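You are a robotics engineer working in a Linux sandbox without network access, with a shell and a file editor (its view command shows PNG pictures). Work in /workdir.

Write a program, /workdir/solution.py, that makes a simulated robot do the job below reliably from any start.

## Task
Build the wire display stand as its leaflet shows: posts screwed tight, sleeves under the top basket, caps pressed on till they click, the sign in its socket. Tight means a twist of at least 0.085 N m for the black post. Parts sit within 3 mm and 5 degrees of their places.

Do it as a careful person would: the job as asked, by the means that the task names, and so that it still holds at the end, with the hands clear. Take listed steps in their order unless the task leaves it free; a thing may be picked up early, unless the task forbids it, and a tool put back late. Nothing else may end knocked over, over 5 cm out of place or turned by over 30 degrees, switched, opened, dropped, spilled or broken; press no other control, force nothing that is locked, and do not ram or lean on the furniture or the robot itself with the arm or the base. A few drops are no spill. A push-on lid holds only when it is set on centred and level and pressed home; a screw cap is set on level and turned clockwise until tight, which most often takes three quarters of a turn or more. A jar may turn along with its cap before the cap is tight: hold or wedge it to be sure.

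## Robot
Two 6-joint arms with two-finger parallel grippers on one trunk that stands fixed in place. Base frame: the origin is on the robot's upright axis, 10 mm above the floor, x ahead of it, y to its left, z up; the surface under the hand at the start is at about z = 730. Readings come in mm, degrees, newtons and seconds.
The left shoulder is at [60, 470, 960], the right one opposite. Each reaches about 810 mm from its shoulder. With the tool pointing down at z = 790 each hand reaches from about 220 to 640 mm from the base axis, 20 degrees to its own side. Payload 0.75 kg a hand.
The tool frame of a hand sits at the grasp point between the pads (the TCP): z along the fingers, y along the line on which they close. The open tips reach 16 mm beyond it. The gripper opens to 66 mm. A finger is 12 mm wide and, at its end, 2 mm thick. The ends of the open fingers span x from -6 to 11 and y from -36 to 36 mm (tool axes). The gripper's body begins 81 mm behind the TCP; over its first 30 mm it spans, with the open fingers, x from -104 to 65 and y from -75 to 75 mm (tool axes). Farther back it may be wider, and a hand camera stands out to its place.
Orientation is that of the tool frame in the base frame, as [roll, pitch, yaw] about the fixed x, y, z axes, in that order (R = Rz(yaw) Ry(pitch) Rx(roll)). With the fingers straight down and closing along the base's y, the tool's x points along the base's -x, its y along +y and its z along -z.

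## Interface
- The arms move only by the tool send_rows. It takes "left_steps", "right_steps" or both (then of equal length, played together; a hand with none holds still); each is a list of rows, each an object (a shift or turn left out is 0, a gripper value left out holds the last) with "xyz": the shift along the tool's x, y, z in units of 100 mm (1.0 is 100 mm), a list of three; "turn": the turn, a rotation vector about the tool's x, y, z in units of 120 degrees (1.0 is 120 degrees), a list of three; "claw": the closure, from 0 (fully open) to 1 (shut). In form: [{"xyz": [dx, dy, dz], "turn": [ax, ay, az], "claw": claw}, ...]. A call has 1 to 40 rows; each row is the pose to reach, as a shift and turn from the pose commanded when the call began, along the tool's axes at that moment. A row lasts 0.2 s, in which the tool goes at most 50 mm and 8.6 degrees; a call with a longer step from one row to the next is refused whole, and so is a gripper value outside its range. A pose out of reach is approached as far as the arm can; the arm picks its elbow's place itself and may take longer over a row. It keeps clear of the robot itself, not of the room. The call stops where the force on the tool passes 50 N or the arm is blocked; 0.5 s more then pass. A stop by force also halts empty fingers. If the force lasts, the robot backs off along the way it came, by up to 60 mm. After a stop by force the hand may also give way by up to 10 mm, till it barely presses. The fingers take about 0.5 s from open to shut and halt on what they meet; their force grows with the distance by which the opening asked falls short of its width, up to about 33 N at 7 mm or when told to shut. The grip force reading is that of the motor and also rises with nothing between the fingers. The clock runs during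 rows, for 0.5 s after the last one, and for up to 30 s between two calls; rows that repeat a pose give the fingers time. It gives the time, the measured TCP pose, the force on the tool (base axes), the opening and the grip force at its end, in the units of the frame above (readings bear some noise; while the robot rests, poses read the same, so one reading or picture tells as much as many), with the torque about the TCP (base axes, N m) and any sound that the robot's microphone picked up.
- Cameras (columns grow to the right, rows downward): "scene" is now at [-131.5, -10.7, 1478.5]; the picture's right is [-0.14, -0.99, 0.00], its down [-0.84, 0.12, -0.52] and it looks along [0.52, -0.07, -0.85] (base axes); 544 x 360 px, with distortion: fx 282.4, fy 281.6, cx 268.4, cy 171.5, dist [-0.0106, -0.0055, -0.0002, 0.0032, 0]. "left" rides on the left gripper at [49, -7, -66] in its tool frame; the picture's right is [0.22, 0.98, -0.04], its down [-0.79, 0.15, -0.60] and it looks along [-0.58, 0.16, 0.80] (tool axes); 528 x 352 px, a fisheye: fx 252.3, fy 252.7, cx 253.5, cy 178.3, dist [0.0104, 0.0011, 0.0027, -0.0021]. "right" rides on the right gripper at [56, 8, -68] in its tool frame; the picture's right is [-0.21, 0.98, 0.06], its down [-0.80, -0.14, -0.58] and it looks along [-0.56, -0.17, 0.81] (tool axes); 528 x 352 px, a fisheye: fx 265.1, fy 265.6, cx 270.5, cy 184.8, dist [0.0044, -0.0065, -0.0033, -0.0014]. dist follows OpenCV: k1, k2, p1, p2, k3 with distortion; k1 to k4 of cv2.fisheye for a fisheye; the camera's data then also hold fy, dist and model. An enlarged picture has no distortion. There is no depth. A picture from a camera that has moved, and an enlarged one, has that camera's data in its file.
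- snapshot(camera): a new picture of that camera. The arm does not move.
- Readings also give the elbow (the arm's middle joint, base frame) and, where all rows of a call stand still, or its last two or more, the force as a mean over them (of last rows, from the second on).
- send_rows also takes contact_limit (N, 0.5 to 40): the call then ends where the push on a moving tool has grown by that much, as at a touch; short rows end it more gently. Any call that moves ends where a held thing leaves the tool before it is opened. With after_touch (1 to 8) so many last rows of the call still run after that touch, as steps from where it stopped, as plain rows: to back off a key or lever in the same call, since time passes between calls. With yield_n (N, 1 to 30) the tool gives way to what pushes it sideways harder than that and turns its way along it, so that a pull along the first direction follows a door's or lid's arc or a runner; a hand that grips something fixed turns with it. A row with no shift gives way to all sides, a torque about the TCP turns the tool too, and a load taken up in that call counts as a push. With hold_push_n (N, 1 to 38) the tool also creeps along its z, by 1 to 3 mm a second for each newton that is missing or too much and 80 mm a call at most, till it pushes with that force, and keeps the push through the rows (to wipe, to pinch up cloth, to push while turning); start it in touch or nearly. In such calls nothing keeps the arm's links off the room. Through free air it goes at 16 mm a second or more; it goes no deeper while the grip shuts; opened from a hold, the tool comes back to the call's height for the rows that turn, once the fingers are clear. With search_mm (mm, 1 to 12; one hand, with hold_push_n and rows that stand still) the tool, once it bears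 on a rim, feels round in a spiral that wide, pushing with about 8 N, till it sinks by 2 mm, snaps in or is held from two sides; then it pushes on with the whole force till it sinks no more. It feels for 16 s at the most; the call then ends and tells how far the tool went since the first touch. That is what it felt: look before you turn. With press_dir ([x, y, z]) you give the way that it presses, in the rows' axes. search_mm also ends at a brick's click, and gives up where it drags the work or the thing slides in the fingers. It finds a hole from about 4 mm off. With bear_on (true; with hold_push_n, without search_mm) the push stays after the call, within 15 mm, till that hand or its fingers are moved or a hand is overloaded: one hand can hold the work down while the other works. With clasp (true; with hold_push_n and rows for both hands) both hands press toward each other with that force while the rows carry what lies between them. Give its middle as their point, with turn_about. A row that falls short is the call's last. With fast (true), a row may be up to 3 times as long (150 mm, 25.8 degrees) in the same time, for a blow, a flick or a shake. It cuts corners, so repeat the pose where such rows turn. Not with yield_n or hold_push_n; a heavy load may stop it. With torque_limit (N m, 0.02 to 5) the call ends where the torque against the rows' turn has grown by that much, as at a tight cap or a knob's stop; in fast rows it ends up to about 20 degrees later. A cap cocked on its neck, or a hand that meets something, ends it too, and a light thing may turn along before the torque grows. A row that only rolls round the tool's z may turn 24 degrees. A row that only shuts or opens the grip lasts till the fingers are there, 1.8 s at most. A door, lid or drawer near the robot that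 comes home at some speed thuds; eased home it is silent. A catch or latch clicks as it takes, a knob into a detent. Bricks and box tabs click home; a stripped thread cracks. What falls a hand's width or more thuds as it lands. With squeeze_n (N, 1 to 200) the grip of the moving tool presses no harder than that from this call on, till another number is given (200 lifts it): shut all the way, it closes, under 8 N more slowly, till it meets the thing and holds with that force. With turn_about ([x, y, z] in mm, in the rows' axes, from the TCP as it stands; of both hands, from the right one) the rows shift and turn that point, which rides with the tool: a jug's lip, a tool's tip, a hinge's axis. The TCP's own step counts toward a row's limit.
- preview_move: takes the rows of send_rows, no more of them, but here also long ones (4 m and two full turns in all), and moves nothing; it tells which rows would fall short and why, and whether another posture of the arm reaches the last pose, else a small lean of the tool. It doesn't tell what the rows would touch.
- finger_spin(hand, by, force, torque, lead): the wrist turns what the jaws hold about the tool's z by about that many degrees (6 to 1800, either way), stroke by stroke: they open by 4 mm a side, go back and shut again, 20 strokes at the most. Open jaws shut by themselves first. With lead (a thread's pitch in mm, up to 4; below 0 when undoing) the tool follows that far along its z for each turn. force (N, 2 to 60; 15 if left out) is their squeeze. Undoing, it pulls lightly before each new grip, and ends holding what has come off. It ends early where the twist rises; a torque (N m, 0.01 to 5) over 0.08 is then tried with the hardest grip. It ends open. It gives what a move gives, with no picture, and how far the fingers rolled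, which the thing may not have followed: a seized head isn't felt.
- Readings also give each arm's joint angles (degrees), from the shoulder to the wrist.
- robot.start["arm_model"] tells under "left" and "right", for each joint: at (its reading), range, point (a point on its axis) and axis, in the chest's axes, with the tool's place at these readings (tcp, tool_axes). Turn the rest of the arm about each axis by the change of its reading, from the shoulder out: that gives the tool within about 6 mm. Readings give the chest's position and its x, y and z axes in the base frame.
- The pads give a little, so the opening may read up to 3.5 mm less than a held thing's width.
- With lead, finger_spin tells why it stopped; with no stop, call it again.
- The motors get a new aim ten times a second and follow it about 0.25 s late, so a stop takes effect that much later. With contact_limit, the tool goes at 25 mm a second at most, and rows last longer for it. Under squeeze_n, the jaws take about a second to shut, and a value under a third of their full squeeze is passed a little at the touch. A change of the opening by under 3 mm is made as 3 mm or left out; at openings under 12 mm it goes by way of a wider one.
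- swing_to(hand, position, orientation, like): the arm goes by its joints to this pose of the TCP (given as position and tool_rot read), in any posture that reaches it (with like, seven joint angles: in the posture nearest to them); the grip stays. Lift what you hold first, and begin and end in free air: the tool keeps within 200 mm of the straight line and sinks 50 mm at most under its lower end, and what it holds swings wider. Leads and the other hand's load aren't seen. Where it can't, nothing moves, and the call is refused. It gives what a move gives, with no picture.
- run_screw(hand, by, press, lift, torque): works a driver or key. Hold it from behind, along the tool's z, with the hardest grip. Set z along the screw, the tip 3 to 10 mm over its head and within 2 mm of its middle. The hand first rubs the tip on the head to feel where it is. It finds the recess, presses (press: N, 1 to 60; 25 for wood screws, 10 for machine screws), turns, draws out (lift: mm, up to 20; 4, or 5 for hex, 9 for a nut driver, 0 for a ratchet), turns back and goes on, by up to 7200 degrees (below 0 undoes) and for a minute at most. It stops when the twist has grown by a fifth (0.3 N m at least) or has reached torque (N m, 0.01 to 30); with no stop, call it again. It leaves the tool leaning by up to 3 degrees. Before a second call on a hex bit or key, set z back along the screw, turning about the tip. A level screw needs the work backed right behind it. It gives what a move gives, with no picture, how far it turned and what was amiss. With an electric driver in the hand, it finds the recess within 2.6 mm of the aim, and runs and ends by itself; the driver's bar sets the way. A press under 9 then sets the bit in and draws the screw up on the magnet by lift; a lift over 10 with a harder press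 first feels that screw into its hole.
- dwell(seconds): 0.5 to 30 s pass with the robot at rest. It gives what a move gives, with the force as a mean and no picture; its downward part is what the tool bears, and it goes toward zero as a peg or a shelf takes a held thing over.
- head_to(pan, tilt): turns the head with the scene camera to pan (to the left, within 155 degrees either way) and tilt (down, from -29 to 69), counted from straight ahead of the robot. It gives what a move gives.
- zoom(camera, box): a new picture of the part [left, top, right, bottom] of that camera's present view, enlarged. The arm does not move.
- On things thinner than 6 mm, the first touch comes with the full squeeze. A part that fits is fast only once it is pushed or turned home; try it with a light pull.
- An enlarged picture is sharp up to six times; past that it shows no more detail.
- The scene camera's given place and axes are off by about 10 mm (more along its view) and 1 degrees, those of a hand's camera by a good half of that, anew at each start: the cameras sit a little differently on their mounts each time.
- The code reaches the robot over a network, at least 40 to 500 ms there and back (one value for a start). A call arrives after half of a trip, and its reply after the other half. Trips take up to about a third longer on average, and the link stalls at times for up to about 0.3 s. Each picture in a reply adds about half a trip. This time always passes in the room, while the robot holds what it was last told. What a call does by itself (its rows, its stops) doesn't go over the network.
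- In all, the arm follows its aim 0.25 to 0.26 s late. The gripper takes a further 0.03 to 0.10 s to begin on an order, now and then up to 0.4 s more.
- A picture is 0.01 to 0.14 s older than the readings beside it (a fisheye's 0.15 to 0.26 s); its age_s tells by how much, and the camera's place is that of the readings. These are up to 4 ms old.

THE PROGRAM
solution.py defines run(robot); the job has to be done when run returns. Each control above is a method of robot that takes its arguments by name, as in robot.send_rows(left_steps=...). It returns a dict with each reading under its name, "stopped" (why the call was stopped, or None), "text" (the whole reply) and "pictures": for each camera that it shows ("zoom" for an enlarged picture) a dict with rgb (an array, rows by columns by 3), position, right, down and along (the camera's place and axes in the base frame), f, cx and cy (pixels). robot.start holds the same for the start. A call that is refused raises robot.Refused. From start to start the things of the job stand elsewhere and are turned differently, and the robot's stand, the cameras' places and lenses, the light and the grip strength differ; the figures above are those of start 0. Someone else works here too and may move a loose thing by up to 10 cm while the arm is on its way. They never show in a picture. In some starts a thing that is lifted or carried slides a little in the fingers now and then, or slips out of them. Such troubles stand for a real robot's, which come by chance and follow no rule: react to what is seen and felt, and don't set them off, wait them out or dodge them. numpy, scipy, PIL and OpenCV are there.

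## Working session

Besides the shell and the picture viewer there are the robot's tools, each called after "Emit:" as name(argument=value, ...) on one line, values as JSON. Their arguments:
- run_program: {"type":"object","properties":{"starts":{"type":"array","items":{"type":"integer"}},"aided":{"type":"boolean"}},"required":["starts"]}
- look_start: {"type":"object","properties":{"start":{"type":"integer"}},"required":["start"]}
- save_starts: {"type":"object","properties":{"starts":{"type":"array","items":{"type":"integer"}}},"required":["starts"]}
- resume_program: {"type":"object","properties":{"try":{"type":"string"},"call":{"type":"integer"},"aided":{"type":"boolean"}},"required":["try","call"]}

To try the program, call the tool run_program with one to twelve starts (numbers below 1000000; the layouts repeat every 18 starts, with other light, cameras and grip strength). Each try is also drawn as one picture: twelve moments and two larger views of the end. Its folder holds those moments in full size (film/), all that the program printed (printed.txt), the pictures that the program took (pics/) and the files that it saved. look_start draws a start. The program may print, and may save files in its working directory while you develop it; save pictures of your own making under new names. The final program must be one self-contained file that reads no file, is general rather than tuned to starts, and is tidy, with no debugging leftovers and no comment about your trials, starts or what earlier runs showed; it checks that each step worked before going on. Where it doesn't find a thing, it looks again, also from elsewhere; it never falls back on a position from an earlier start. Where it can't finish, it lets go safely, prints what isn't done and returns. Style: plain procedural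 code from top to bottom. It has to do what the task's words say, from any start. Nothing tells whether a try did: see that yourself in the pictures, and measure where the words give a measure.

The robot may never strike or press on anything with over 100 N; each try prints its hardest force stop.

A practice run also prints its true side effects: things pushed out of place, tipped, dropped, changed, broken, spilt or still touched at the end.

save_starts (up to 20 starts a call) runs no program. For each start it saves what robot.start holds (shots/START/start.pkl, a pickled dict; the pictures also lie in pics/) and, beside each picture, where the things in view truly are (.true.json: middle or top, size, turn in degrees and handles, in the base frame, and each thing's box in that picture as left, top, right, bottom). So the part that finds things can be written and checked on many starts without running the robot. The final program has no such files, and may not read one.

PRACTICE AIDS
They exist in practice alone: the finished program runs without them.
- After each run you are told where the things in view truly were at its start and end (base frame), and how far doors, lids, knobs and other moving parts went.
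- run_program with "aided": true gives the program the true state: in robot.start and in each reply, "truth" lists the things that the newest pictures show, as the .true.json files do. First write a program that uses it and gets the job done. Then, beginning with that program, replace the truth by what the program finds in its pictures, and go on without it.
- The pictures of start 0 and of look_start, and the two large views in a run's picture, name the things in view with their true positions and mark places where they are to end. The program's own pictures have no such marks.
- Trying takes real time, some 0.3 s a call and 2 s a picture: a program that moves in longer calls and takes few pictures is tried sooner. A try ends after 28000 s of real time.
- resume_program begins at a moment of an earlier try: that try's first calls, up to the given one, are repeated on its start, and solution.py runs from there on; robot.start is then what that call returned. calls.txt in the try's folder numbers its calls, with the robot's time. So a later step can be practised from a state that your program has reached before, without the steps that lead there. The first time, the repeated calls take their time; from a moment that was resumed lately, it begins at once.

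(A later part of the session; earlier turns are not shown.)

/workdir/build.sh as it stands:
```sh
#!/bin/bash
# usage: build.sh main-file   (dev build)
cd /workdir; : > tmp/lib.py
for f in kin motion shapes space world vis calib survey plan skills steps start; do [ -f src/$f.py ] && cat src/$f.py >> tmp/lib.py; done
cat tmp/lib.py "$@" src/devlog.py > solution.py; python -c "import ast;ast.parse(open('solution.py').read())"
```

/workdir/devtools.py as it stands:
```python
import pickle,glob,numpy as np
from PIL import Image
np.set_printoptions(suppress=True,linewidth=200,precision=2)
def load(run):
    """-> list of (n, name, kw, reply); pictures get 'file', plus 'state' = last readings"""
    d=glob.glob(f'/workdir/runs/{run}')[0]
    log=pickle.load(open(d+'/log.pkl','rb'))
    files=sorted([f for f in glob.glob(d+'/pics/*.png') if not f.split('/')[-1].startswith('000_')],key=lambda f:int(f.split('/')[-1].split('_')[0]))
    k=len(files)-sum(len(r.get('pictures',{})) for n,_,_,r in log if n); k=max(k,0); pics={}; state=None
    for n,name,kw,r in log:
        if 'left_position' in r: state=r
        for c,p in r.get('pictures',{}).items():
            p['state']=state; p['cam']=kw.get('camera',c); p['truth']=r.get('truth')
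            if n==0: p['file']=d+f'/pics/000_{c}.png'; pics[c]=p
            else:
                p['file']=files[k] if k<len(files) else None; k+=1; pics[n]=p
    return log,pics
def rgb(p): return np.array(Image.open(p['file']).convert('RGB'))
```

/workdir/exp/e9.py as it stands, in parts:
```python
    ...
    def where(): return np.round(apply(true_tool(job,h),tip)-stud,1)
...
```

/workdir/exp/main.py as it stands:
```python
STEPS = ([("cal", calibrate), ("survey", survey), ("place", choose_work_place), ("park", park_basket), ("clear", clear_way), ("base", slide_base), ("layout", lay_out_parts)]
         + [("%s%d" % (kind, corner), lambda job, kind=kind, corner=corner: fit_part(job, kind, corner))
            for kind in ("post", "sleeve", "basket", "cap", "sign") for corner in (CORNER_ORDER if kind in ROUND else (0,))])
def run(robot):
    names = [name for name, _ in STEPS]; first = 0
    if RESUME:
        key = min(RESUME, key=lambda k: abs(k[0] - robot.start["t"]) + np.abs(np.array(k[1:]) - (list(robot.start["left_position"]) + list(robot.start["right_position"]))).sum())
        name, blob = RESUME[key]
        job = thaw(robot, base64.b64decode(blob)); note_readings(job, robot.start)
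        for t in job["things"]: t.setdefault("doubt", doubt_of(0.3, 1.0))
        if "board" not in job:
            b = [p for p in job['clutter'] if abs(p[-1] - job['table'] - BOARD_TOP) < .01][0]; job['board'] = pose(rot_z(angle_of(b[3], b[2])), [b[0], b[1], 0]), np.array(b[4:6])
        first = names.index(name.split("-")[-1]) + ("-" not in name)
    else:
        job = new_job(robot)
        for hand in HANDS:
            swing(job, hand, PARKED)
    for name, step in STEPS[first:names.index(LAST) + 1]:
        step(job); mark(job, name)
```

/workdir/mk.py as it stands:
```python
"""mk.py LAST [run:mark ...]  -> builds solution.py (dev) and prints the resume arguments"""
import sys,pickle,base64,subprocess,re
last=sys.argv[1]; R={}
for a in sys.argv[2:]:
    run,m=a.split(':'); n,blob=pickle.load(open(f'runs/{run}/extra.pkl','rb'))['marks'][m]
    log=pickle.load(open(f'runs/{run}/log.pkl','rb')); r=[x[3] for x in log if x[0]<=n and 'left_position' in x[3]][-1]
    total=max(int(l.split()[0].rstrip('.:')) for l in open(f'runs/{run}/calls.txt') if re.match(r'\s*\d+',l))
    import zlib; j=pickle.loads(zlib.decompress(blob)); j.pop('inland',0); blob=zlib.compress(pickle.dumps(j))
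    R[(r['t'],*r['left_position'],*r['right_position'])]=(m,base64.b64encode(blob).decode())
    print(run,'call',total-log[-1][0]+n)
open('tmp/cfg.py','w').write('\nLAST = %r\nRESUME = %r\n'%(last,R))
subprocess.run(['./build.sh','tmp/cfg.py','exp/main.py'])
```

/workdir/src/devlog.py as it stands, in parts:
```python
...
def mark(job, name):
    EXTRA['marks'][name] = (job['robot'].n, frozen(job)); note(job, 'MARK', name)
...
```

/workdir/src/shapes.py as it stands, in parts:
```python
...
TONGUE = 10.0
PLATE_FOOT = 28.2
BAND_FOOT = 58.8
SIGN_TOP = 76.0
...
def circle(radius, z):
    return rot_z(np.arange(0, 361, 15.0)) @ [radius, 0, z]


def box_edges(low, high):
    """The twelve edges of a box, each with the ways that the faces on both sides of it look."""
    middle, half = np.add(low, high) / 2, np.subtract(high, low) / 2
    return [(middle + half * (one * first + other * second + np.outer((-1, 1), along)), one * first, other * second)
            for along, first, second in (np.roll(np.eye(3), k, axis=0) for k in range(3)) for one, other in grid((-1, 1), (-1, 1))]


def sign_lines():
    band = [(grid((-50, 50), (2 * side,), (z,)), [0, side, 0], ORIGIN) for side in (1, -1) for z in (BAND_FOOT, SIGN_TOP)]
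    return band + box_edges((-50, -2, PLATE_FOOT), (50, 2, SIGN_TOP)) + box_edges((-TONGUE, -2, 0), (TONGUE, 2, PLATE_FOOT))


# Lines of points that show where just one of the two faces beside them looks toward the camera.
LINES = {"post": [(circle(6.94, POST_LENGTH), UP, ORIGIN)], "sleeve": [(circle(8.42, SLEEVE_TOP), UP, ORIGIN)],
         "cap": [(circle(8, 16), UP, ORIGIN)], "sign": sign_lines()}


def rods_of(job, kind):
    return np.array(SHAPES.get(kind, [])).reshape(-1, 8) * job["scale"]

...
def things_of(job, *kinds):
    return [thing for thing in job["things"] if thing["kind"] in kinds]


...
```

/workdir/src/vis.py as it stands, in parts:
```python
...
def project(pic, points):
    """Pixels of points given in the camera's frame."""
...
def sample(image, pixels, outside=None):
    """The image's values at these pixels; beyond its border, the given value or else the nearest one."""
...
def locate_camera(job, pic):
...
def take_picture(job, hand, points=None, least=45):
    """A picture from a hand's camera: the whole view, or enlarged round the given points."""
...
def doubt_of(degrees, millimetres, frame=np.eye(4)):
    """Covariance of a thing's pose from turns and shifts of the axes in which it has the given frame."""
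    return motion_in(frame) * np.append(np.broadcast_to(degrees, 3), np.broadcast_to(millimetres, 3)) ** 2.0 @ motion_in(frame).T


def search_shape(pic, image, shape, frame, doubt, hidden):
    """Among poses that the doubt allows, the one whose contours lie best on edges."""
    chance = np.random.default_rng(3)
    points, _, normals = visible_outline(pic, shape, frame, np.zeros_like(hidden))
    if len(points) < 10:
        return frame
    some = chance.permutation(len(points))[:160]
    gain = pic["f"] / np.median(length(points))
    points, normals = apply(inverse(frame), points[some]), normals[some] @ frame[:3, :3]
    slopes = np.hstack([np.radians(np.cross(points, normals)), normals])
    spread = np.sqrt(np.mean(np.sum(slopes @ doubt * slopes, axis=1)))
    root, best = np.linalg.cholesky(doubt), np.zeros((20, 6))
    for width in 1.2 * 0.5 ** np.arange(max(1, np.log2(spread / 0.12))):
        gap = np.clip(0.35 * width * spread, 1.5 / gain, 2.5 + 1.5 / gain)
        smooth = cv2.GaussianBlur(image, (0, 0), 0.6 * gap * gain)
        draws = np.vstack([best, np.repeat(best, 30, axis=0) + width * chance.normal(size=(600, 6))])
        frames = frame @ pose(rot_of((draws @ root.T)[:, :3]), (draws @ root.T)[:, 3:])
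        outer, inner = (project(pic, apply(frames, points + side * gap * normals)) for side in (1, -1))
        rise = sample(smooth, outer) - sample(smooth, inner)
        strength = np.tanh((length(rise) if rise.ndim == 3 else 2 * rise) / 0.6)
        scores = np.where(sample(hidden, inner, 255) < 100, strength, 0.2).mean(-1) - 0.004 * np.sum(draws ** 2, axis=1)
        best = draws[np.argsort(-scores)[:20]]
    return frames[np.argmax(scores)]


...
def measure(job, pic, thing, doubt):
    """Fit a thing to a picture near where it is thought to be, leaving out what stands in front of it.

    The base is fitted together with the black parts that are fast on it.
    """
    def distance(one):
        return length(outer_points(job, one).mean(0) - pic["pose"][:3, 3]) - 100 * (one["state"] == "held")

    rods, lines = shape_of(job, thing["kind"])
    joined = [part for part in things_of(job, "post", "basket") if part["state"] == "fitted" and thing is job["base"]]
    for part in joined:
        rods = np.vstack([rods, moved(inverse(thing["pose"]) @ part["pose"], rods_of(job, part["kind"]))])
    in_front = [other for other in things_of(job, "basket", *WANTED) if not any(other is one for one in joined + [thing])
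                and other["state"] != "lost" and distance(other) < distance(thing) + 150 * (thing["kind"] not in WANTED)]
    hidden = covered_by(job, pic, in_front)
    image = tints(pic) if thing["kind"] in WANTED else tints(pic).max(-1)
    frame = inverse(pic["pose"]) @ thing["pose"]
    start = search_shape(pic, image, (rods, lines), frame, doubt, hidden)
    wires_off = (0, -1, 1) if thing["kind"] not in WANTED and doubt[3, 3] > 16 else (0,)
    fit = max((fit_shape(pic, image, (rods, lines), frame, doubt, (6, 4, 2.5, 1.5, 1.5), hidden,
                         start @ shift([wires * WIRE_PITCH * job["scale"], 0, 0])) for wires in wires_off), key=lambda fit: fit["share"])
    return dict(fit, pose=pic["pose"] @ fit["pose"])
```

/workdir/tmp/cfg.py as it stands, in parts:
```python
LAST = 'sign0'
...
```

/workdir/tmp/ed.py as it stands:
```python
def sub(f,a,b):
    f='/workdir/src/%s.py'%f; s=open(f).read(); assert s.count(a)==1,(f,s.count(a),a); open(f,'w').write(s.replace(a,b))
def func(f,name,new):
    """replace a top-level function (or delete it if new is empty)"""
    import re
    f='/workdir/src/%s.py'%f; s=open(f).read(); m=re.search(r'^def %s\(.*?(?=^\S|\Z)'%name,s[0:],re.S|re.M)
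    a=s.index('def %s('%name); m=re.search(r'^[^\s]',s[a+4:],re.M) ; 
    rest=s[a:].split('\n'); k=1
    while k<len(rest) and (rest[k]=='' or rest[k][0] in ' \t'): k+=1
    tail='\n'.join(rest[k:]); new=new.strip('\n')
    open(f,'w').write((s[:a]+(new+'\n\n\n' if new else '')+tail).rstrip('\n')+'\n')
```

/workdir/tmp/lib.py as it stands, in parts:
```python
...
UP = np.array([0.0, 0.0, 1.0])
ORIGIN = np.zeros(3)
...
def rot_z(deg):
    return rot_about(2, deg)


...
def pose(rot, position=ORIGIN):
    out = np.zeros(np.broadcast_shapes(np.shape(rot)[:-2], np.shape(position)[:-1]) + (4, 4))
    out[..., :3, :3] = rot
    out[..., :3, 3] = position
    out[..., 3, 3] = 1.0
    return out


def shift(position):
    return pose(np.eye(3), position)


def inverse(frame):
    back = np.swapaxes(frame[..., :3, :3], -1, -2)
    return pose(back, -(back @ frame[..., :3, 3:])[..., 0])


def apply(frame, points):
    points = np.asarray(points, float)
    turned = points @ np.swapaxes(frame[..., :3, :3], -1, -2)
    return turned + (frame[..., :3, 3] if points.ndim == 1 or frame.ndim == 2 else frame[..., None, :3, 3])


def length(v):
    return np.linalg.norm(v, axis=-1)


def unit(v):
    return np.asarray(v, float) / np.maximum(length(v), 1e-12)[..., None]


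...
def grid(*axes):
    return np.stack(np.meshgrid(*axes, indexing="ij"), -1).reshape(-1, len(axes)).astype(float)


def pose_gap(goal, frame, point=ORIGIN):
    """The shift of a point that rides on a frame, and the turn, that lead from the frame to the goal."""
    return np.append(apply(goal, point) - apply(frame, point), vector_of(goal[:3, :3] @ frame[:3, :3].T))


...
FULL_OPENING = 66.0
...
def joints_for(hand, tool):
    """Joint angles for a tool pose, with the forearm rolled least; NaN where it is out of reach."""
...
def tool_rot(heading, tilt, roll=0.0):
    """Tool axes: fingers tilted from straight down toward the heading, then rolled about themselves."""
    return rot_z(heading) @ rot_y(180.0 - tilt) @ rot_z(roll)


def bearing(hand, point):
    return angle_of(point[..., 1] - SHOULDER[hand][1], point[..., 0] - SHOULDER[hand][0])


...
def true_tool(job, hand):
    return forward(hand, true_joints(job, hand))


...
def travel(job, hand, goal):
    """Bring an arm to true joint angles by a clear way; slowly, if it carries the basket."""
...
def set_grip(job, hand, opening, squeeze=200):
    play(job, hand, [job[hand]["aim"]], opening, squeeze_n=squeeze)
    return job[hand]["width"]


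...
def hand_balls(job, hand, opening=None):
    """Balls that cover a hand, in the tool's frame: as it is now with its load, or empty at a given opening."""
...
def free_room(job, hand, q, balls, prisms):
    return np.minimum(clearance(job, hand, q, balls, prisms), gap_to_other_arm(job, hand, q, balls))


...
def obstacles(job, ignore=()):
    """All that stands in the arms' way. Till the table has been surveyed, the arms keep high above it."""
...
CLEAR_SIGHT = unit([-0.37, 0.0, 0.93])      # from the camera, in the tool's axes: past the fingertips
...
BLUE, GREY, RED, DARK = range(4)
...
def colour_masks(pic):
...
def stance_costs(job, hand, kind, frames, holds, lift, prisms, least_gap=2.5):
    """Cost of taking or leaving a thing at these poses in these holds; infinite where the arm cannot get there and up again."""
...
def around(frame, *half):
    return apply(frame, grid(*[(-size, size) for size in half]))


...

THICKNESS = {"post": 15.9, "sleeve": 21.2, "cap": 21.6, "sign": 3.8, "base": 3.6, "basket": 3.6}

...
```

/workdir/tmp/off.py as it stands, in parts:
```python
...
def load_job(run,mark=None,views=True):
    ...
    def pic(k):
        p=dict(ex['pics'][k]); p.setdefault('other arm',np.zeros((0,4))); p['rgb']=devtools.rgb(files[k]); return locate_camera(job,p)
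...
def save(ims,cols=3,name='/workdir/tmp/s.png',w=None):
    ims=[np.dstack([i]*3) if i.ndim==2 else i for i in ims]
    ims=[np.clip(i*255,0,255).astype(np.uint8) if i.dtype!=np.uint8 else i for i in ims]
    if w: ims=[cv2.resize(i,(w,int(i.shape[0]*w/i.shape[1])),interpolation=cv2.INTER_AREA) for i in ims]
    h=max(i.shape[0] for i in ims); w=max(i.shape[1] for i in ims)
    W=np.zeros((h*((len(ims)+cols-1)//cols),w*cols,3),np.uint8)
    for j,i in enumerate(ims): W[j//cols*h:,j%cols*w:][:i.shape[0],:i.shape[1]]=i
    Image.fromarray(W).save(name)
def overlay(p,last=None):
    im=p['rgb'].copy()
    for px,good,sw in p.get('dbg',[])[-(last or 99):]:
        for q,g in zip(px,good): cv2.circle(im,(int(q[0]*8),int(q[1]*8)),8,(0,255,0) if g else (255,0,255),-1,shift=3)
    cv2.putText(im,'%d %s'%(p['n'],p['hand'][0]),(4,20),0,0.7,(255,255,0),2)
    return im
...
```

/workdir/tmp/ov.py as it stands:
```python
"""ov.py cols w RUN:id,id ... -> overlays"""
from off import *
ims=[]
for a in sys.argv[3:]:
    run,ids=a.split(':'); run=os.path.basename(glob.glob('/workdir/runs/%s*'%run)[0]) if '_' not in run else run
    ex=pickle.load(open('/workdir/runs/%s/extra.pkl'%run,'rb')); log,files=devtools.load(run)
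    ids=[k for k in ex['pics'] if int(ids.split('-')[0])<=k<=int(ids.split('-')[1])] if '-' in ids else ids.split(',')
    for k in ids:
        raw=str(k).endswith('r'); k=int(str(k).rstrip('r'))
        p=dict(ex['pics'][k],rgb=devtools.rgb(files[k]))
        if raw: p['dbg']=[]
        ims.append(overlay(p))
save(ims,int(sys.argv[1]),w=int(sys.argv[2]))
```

View /workdir/tmp/s.png

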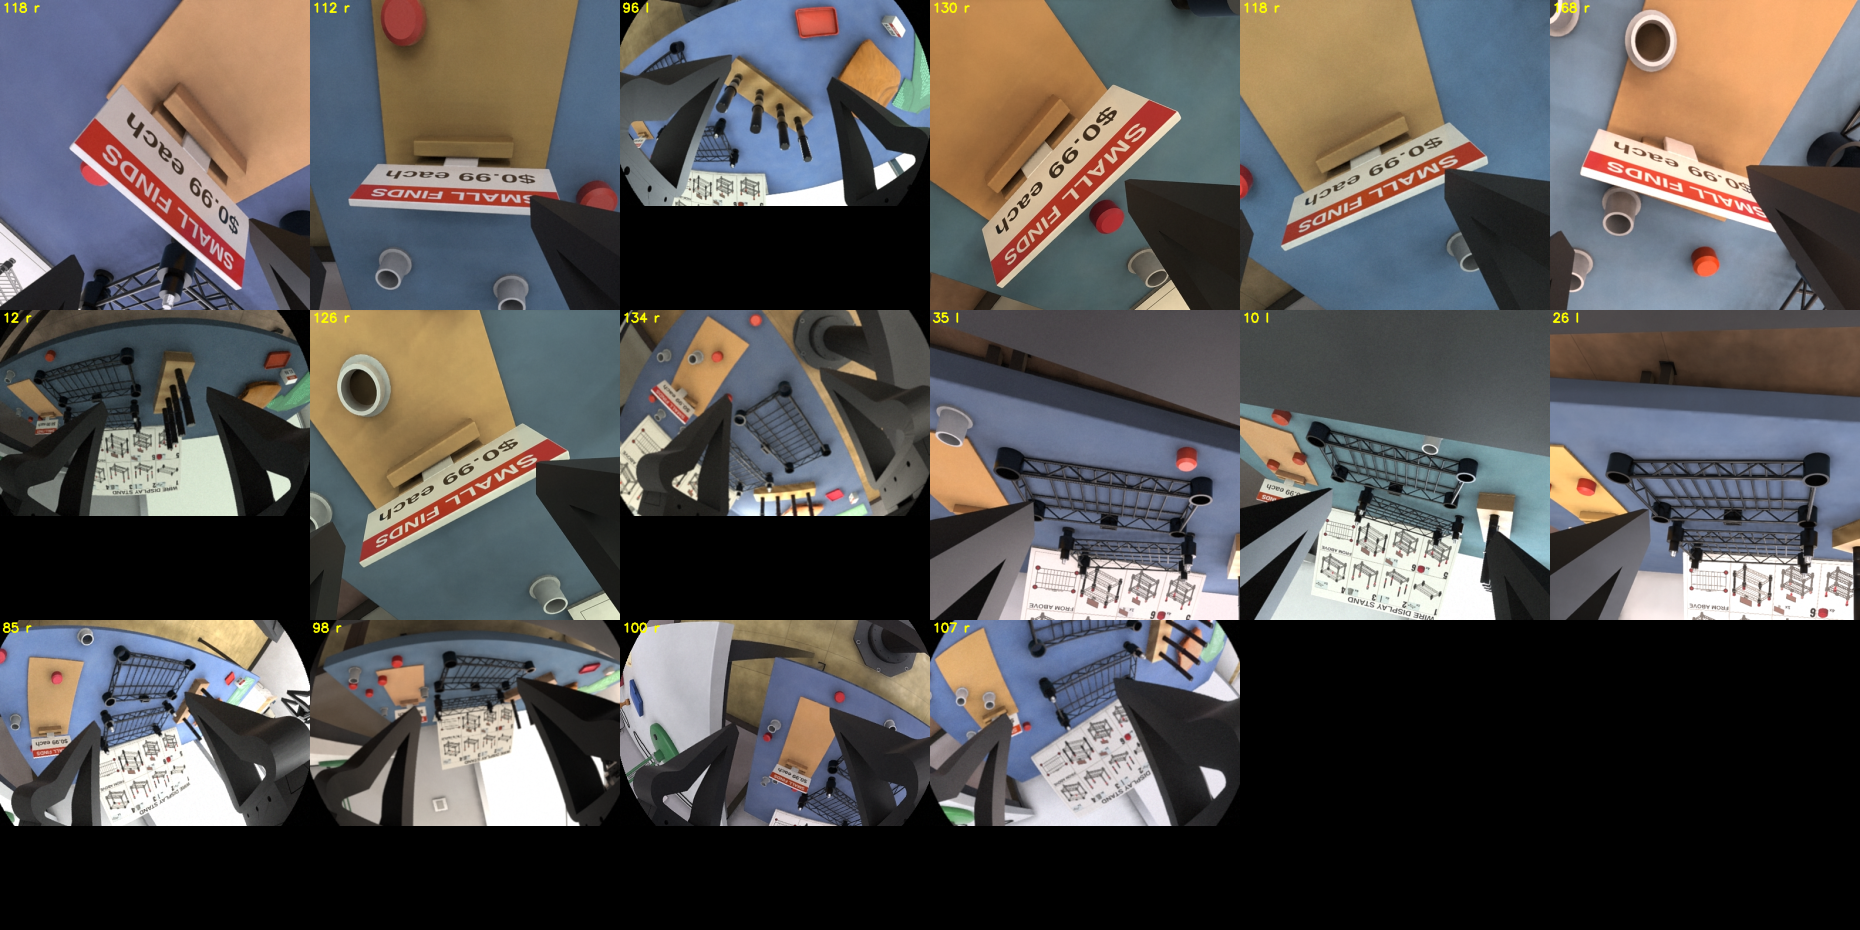

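```bash
cd /workdir; cat > exp/x.py <<'E'


def experiment(job):
    s = job["right"]["load"]; s["held"] = s["held"] @ shift([-29, 0, 0])
    x, y, z, yaw = grid((300, 340), (-220, -180), (200, 260), np.arange(0, 360, 15)).T
    frames = pose(rot_z(yaw), np.stack([x, y, z + job["table"] + 60], -1))
    c = stance_costs(job, "right", "sign", frames, s["held"], 20, obstacles(job), 15.0) + 5 * np.abs(frames[:, 1, 0])
    f = frames[c.argmin()]
    travel(job, "right", joints_for("right", f @ inverse(s["held"])))
    target = apply(f, 35 * UP)
    set_grip(job, "left", FULL_OPENING)
    heading, tilt, roll, distance = grid(np.arange(-60, 61, 15), np.arange(30, 100, 10), (0,), (170, 200)).T
    rots = tool_rot(bearing("left", target) + heading, tilt, roll)
    cameras = target - distance[:, None] * (rots @ CLEAR_SIGHT)
    q = joints_for("left", pose(rots, cameras - rots @ job["left"]["mount"][:3, 3]))
    good = np.abs(q[:, 4]) > 12
    q, cameras = q[good], cameras[good]
    good = free_room(job, "left", q, hand_balls(job, "left"), obstacles(job)) > 20
    q, cameras = q[good], cameras[good]
    cost = -np.abs(unit(cameras - target) @ f[:3, 1])
    for _ in range(5):
        k = cost.argmin()
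        travel(job, "left", q[k])
        take_picture(job, "left", around(f @ shift(38 * UP), 55, 3, 42))
        cost += 0.5 * np.exp(-length(unit(cameras - target) - unit(cameras[k] - target)) ** 2 / 0.1)
    take_picture(job, "right")
    s["pose"] = true_tool(job, "right") @ s["held"]
    mark(job, "x")
E
python - <<'E'
s=open('exp/main.py').read()
s=s.replace("    for name, step in STEPS[first","    if LAST == 'x': return experiment(job)\n    for name, step in STEPS[first")
open('exp/main.py','w').write(s)
s=open('mk.py').read().replace("'exp/main.py'])","'exp/main.py']+['exp/x.py']*(last=='x'))")
open('mk.py','w').write(s)
E
python mk.py x 036_start16:has-sign0
```

```text
036_start16 call 1111
```

Emit:
resume_program(try="036_start16", call=1111, aided=true)

```text
start 16: the program ran to its end; ended at 1522 s after 22 calls; force stops 0; side effects: none; picture: runs/037_start16/film.png
truly, at the start (base frame, mm): stand base middle [618.0, -111.0, 774.0], turned -110.0 degrees; top basket middle [450.0, -95.0, 754.0], turned -103.0 degrees; price sign middle [529.0, -288.0, 781.0], turned -90.0 degrees; tapered sleeve middle [337.0, -140.0, 755.0], turned 176.0 degrees; tapered sleeve middle [643.0, -355.0, 755.0], turned -76.0 degrees; tapered sleeve middle [605.0, -325.0, 755.0], turned -111.0 degrees; tapered sleeve middle [440.0, -371.0, 755.0], turned 42.0 degrees; black post middle [453.0, 198.0, 816.0], turned -25.0 degrees; post cap middle [479.0, -382.0, 750.0], turned -57.0 degrees; black post middle [503.0, 194.0, 816.0], turned -84.0 degrees; post cap middle [615.0, -264.0, 750.0], turned -34.0 degrees; black post middle [554.0, 190.0, 816.0], turned 34.0 degrees; post cap middle [562.0, -266.0, 752.0], turned -125.0 degrees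; black post middle [605.0, 186.0, 816.0], turned 1.0 degrees; post cap middle [326.0, -264.0, 750.0], turned 157.0 degrees; desk lamp middle [495.0, -540.0, 1130.0], turned -137.0 degrees
truly, at the end (base frame, mm): stand base middle [389.0, 22.0, 774.0], turned -94.0 degrees; top basket middle [390.0, 22.0, 901.0], turned -94.0 degrees; price sign middle [525.0, -289.0, 781.0], turned -90.0 degrees; tapered sleeve middle [452.0, 121.0, 899.0], turned -177.0 degrees; tapered sleeve middle [328.0, -76.0, 899.0], turned -75.0 degrees; tapered sleeve middle [439.0, -83.0, 899.0], turned -35.0 degrees; tapered sleeve middle [340.0, 128.0, 899.0], turned -162.0 degrees; black post middle [327.0, -76.0, 866.0], turned 147.0 degrees; post cap middle [451.0, 120.0, 934.0], turned 58.0 degrees; black post middle [340.0, 127.0, 866.0], turned 118.0 degrees; post cap middle [340.0, 127.0, 934.0], turned 47.0 degrees; black post middle [451.0, 120.0, 866.0], turned -149.0 degrees; post cap middle [327.0, -76.0, 934.0], turned -76.0 degrees; black post middle [439.0, -83.0, 866.0], turned 168.0 degrees; post cap middle [439.0, -83.0, 934.0], turned 161.0 degrees; cork parts board middle [453.0, -288.0, 751.0], turned -90.0 degrees
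real 22 s, cpu 1 s
```

```bash
cd /workdir/tmp; cat ../runs/037_start16/notes.txt; tail -28 ../runs/037_start16/calls.txt | cut -c1-150; tail -45 ../runs/036_start16/calls.txt | head -8 | cut -c1-150; python ov.py 3 520 037:0-99
```

```text
22 MARK x
1106 1488.3 s dwell
1107 1488.4 s zoom
1108 1490.7 s send_rows
1109 1491.8 s dwell
1110 1491.9 s zoom
1111 1494.1 s send_rows
1112 1495.4 s swing_to
1113 1497.1 s swing_to
1114 1498.2 s dwell
1115 1499.6 s send_rows
1116 1502.1 s swing_to
1117 1503.2 s dwell
1118 1503.3 s zoom
1119 1506.5 s swing_to
1120 1508.2 s swing_to
1121 1509.3 s dwell
1122 1509.4 s zoom
1123 1511.3 s swing_to
1124 1512.4 s dwell
1125 1512.5 s zoom
1126 1514.1 s swing_to
1127 1517.3 s swing_to
1128 1518.5 s dwell
1129 1518.5 s zoom
1130 1520.9 s swing_to
1131 1522.0 s dwell
1132 1522.1 s zoom
1133 1522.3 s snapshot
1107 1488.9 s zoom
1108 1491.3 s send_rows
1109 1492.4 s dwell
1110 1492.5 s zoom
1111 1494.7 s send_rows
1112 1495.8 s send_rows
1113 1498.6 s send_rows
1114 1499.7 s dwell
```

View /workdir/tmp/s.png

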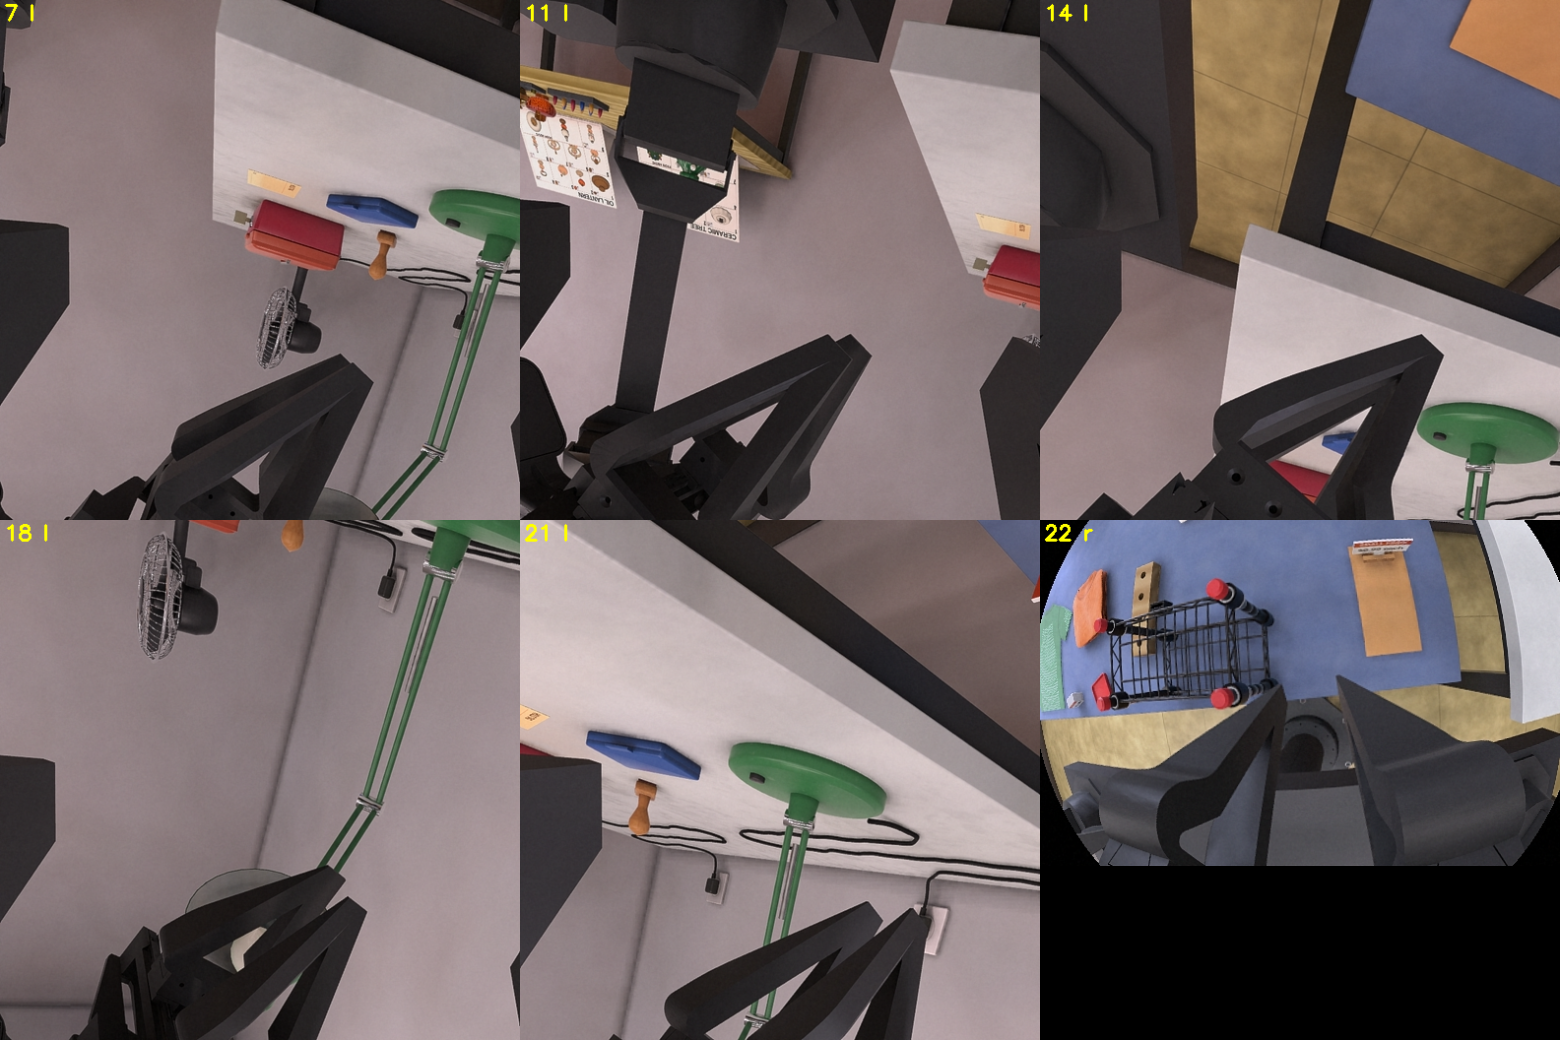

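```bash
cd /workdir; python - <<'E'
s=open('mk.py').read().replace("total-log[-1][0]+n)","total-sum(x[0]>n and 'refused' not in x[3] for x in log))")
open('mk.py','w').write(s)
E
python mk.py x 036_start16:has-sign0; python - <<'E'
import pickle
log=pickle.load(open('/workdir/runs/036_start16/log.pkl','rb'))
for n,name,kw,r in log[195:212]: print(n,name,r.get('t'),r.get('right_width'),r.get('refused'))
E
```

```text
036_start16 call 1113
195 zoom None None None
196 send_rows 1491.3 21.7 None
197 dwell 1492.4 21.7 None
198 zoom None None None
199 send_rows 1494.7 21.7 None
200 send_rows 1495.8 2.4 None
201 send_rows 1498.6 2.4 None
202 dwell 1499.7 2.4 None
203 zoom None None None
204 swing_to None None it found no way there; nothing moved
205 swing_to 1501.9 2.4 None
206 swing_to 1503.7 2.4 None
207 swing_to None None it found no way there; nothing moved
208 swing_to 1505.0 2.4 None
209 swing_to 1506.2 2.4 None
210 dwell 1507.2 2.4 None
211 send_rows 1508.7 2.4 None
```

Emit:
resume_program(try="036_start16", call=1113)

```text
start 16: the program ran to its end; ended at 1525 s after 21 calls; force stops 0; side effects: rack sign is still touched; picture: runs/038_start16/film.png
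truly, at the start (base frame, mm): stand base middle [618.0, -111.0, 774.0], turned -110.0 degrees; top basket middle [450.0, -95.0, 754.0], turned -103.0 degrees; price sign middle [529.0, -288.0, 781.0], turned -90.0 degrees; tapered sleeve middle [337.0, -140.0, 755.0], turned 176.0 degrees; tapered sleeve middle [643.0, -355.0, 755.0], turned -76.0 degrees; tapered sleeve middle [605.0, -325.0, 755.0], turned -111.0 degrees; tapered sleeve middle [440.0, -371.0, 755.0], turned 42.0 degrees; black post middle [453.0, 198.0, 816.0], turned -25.0 degrees; post cap middle [479.0, -382.0, 750.0], turned -57.0 degrees; black post middle [503.0, 194.0, 816.0], turned -84.0 degrees; post cap middle [615.0, -264.0, 750.0], turned -34.0 degrees; black post middle [554.0, 190.0, 816.0], turned 34.0 degrees; post cap middle [562.0, -266.0, 752.0], turned -125.0 degrees; black post middle [605.0, 186.0, 816.0], turned 1.0 degrees; post cap middle [326.0, -264.0, 750.0], turned 157.0 degrees; desk lamp middle [495.0, -540.0, 1130.0], turned -137.0 degrees
truly, at the end (base frame, mm): stand base middle [389.0, 22.0, 774.0], turned -94.0 degrees; top basket middle [390.0, 22.0, 901.0], turned -94.0 degrees; price sign middle [300.0, -180.0, 1039.0], turned 1.0 degrees; tapered sleeve middle [452.0, 121.0, 899.0], turned -177.0 degrees; tapered sleeve middle [328.0, -76.0, 899.0], turned -75.0 degrees; tapered sleeve middle [439.0, -83.0, 899.0], turned -35.0 degrees; tapered sleeve middle [340.0, 128.0, 899.0], turned -162.0 degrees; black post middle [327.0, -76.0, 866.0], turned 147.0 degrees; post cap middle [451.0, 120.0, 934.0], turned 58.0 degrees; black post middle [340.0, 127.0, 866.0], turned 118.0 degrees; post cap middle [340.0, 127.0, 934.0], turned 47.0 degrees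; black post middle [451.0, 120.0, 866.0], turned -149.0 degrees; post cap middle [327.0, -76.0, 934.0], turned -76.0 degrees; black post middle [439.0, -83.0, 866.0], turned 168.0 degrees; post cap middle [439.0, -83.0, 934.0], turned 161.0 degrees; cork parts board middle [453.0, -288.0, 751.0], turned -90.0 degrees
real 33 s, cpu 1 s
```

```bash
cd /workdir/tmp; python ov.py 3 520 038:0-99
```

```text
(no output)
```

View /workdir/tmp/s.png

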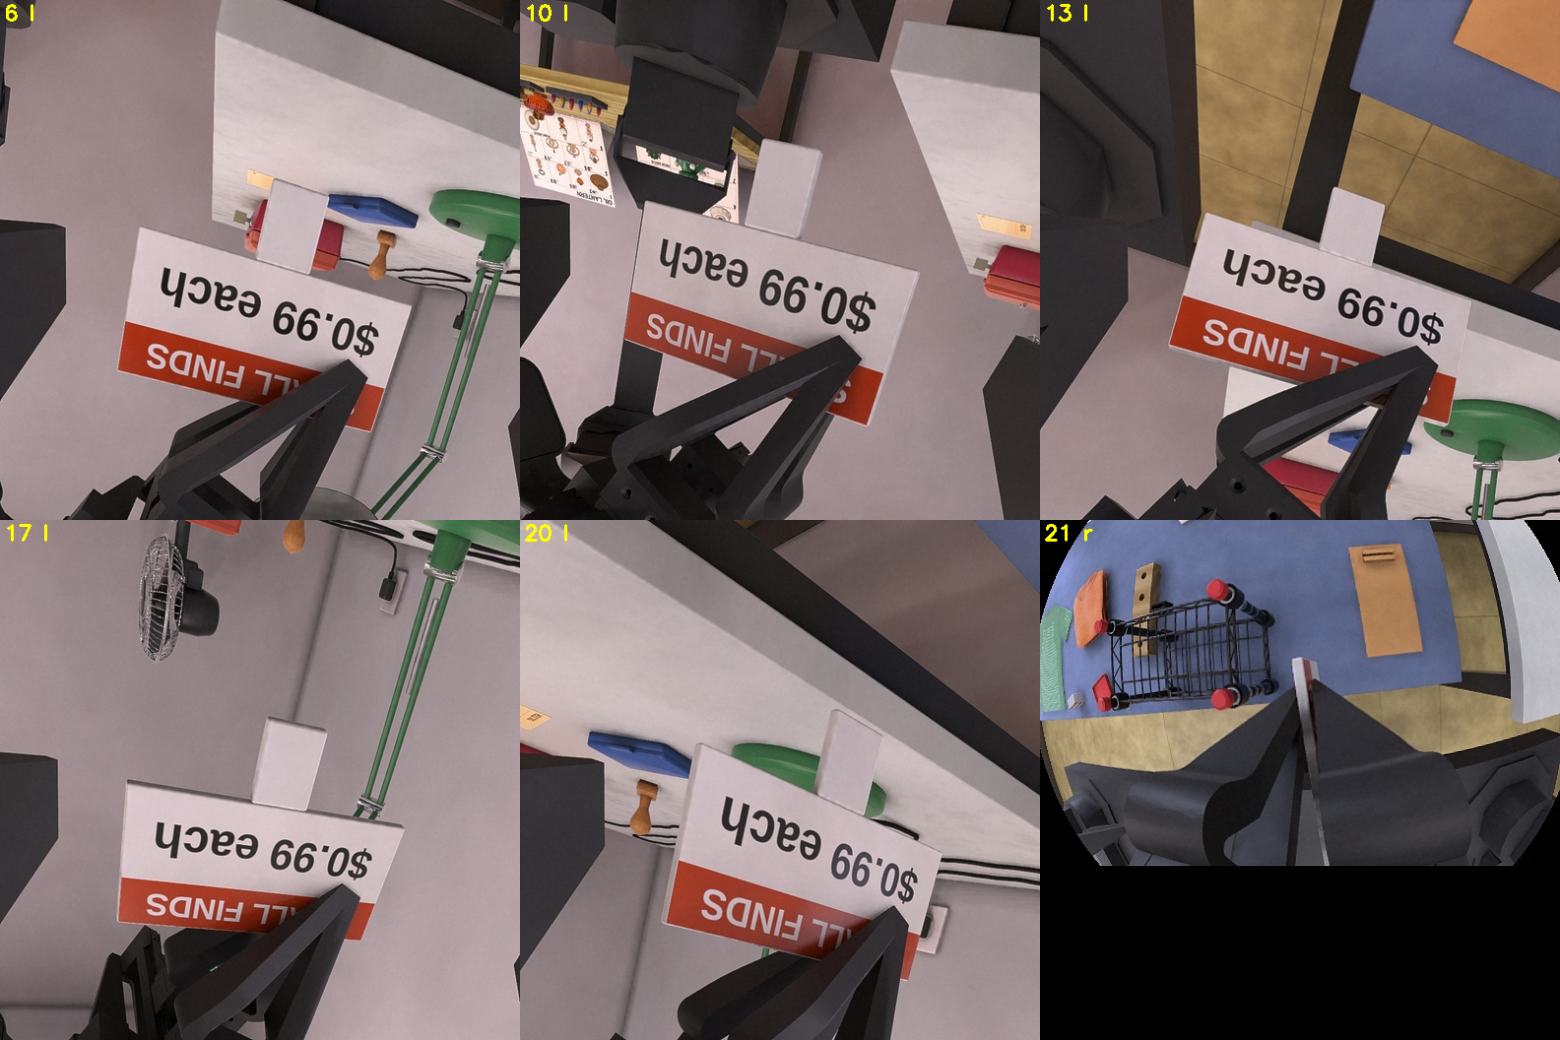

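```bash
cd /workdir/tmp; cat > v2.py <<'E'
from off import *
from scipy.optimize import least_squares
job=load_job('038_start16','x',False); s=things_of(job,'sign')[0]
def model(foot=26,band=59.5,tongue=10,inset=0.6,half=50,t=2,tt=2):
    b=[(grid((-half+1, half-1), (t * side,), (z,)), [0, side, 0], ORIGIN) for side in (1, -1) for z in (band, SIGN_TOP-inset)]
    lib.LINES['sign']=b+box_edges((-half,-t,foot),(half,t,SIGN_TOP))+box_edges((-tongue,-tt,0),(tongue,tt,foot))
model(); P=[job['pic'](k) for k in (6,10,13,17,20)]; F=[]
for p in P:
    p['other arm']=p['other arm'][:0]; locate_camera(job,p)
    p['tints']=cv2.GaussianBlur(p['rgb'].astype(np.float32),(0,0),0.6)/110
    f=measure(job,p,s,doubt_of(2,(5,4,5))); F.append(inverse(p['pose'])@f['pose']); print(f['share'],pose_gap(f['pose'],s['pose']))
ims=[]
for p,f in zip(P,F):
    y=-2*np.sign(f[:3,1]@f[:3,3]); k=7
    g=np.stack(np.meshgrid(np.arange(-56,56,1/k),np.arange(82,-6,-1/k)),-1); pts=np.stack([g[...,0],0*g[...,0]+y,g[...,1]],-1)*job['scale']
    im=sample(p['rgb'],project(p,apply(f,pts.reshape(-1,3))).reshape(g.shape)).copy()
    for x in (-50,-10,10,50): im[::6,int((x+56)*k)]=(0,255,0)
    for z in (0,26,59.5,76): im[int((82-z)*k),::6]=(0,255,0)
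    ims.append(im)
save(ims[:4],2)
print(job['scale'])
E
python v2.py
```

```text
0.65341467 [ 0.09 -1.33 -0.29  0.46  0.25  0.83]
0.57629436 [ 0.42 -2.18 -0.34  0.15  0.16  0.13]
0.5186984 [ 0.18 -1.19 -2.38  0.33  0.07  0.42]
0.44204935 [ 0.17 -0.95  0.58  1.35  0.43  0.94]
0.47226414 [ 1.59 -2.05 -0.87  0.17  1.11 -0.51]
0.9252548603026718
```

View /workdir/tmp/s.png

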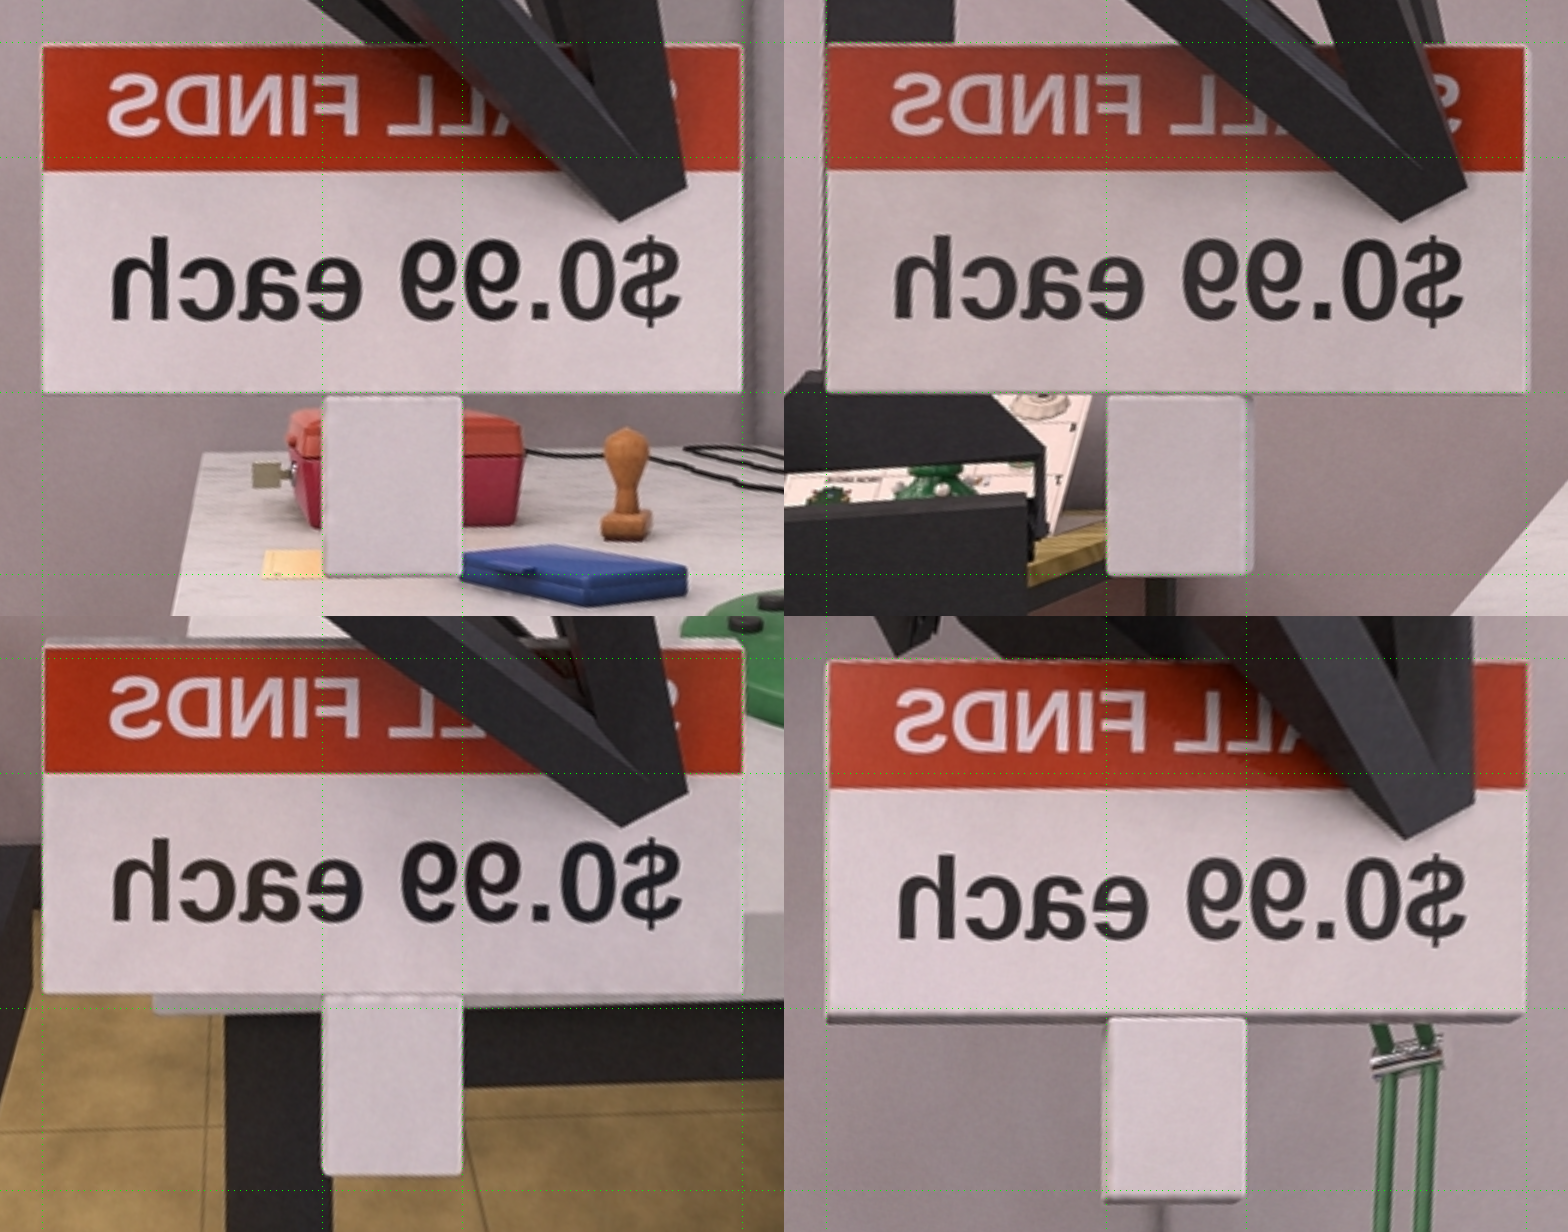

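```bash
cd /workdir/tmp; cat > e.py <<'E'
from ed import *
sub('shapes','PLATE_FOOT = 28.2\nBAND_FOOT = 58.8','PLATE_FOOT = 26.0\nBAND_FOOT = 57.6')
func('shapes','sign_lines','''
def sign_lines():
    band = [(grid((-49.6, 49.6), (1.5 * side,), (BAND_FOOT, SIGN_TOP - 0.4))[[0, 1, 3, 2, 0]], [0, side, 0], ORIGIN) for side in (1, -1)]
    return band + box_edges((-50, -1.4, PLATE_FOOT), (50, 1.4, SIGN_TOP)) + box_edges((-TONGUE, -1.9, 0), (TONGUE, 1.9, PLATE_FOOT))
''')
sub('shapes','''"sign": sign_lines()}
''','''"sign": sign_lines()}
# Points that are red, and the way that their face looks.
PAINT = {"cap": [(circle(5, 16), UP)],
         "sign": [(grid(np.linspace(-47, 47, 20), (1.5 * side,), (59.3, 73.7)), [0, side, 0]) for side in (1, -1)]}
''')
sub('vis','def search_shape(pic, image, shape, frame, doubt, hidden):\n    """Among poses that the doubt allows, the one whose contours lie best on edges."""',
'''def redness(pic, points, hidden):
    """The share of these points, in the camera's frame, that show red; those that are hidden count half."""
    pixels = project(pic, points)
    return np.where(sample(hidden, pixels, 255) < 100, sample(colour_masks(pic), pixels)[..., RED] / 255, 0.5).mean(-1)


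def search_shape(pic, image, shape, paint, frame, doubt, hidden):
    """Among poses that the doubt allows, the one whose contours lie best on edges and whose paint lies best on red."""''')
sub('vis','''        best = draws[np.argsort(-scores)[:20]]''','''        if len(paint):
            scores += 0.7 * redness(pic, apply(frames, paint), hidden)
        best = draws[np.argsort(-scores)[:20]]''')
sub('vis','''    start = search_shape(pic, image, (rods, lines), frame, doubt, hidden)
''','''    paint = np.reshape([points * job["scale"] for points, face in PAINT.get(thing["kind"], [])
                        if frame[:3, :3] @ face @ unit(apply(frame, points.mean(0))) < -0.25], (-1, 3))
    start = search_shape(pic, image, (rods, lines), paint, frame, doubt, hidden)
''')
sub('vis','''    return dict(fit, pose=pic["pose"] @ fit["pose"])''','''    if len(paint) and redness(pic, apply(fit["pose"], paint), hidden) < 0.5:
        fit["share"] = 0.0
    return dict(fit, pose=pic["pose"] @ fit["pose"], sure=len(paint) > 0 or thing["kind"] != "sign")''')
sub('skills','"sign": 3.8','"sign": 3.0')
E
python e.py; cd ..; ./build.sh; cd tmp; cat > v3.py <<'E'
from off import *
ims=[]
job=load_job('036_start16','has-sign0',False); s=things_of(job,'sign')[0]
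for k,own in ((215,214),(223,222),(214,214),(222,222)):
    p=job['pic'](k); p['dbg']=[]; s['pose']=job['pic'](own)['tool']@s['held']@shift([-29*(k==own),0,0])
    f=measure(job,p,s,doubt_of(2,(15 if k!=own else 2,2,3))); print(k,f['share'],f['count'],f['sure'],pose_gap(inverse(s['pose'])@f['pose'],np.eye(4))); ims.append(overlay(p))
for st,k in ((2,118),(3,112),(5,130),(6,118),(7,168),(9,126)):
    job=load_job('021_start%d'%st,'survey',False); s=things_of(job,'sign')[0]; p=job['pic'](k); p['dbg']=[]
    for t in job['things']: t.setdefault('state','loose')
    f=measure(job,p,s,doubt_of(3,(12,4,2))); print(k,f['share'],f['count'],f['sure'],pose_gap(inverse(s['pose'])@f['pose'],np.eye(4)),f['pose'][2,3]-job['table']); ims.append(overlay(p))
save(ims,5,w=370)
E
python v3.py
```

```text
215 0.38299987 65.87598 True [ 5.07  0.22 -1.7   0.19 -2.72 -0.3 ]
223 0.701161 109.38112 True [-25.55  -0.16  -2.87  -1.16  -4.1    0.49]
214 0.5777897 26.578327 False [ 0.9  -0.78  0.35 -0.33  0.35  0.09]
222 0.7916667 19.0 False [ 0.4  -1.39 -0.17  0.76  0.52 -0.89]
118 0.6988409 282.33173 True [-2.02 -0.2   0.44 -1.44 -0.   -0.01] 4.440844876843244
112 0.6852302 222.01459 True [ 0.67 -0.28 -2.05 -2.35 -0.04 -0.67] 1.9480815376080045
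130 0.69617975 301.44583 True [-0.21  3.04 -2.28 -1.94  0.19 -1.11] 1.7175904031864775
118 0.71653 257.23428 True [ 3.   -0.23 -0.89 -2.06 -0.12 -1.59] 3.112390077122541
168 0.6921096 208.32498 True [ 1.57 -0.65  1.14 -2.45 -1.08 -0.79] 5.137225998930489
126 0.6951562 257.2078 True [-1.2  -1.32  0.53 -2.02 -0.06  0.09] 4.531987038065381
```

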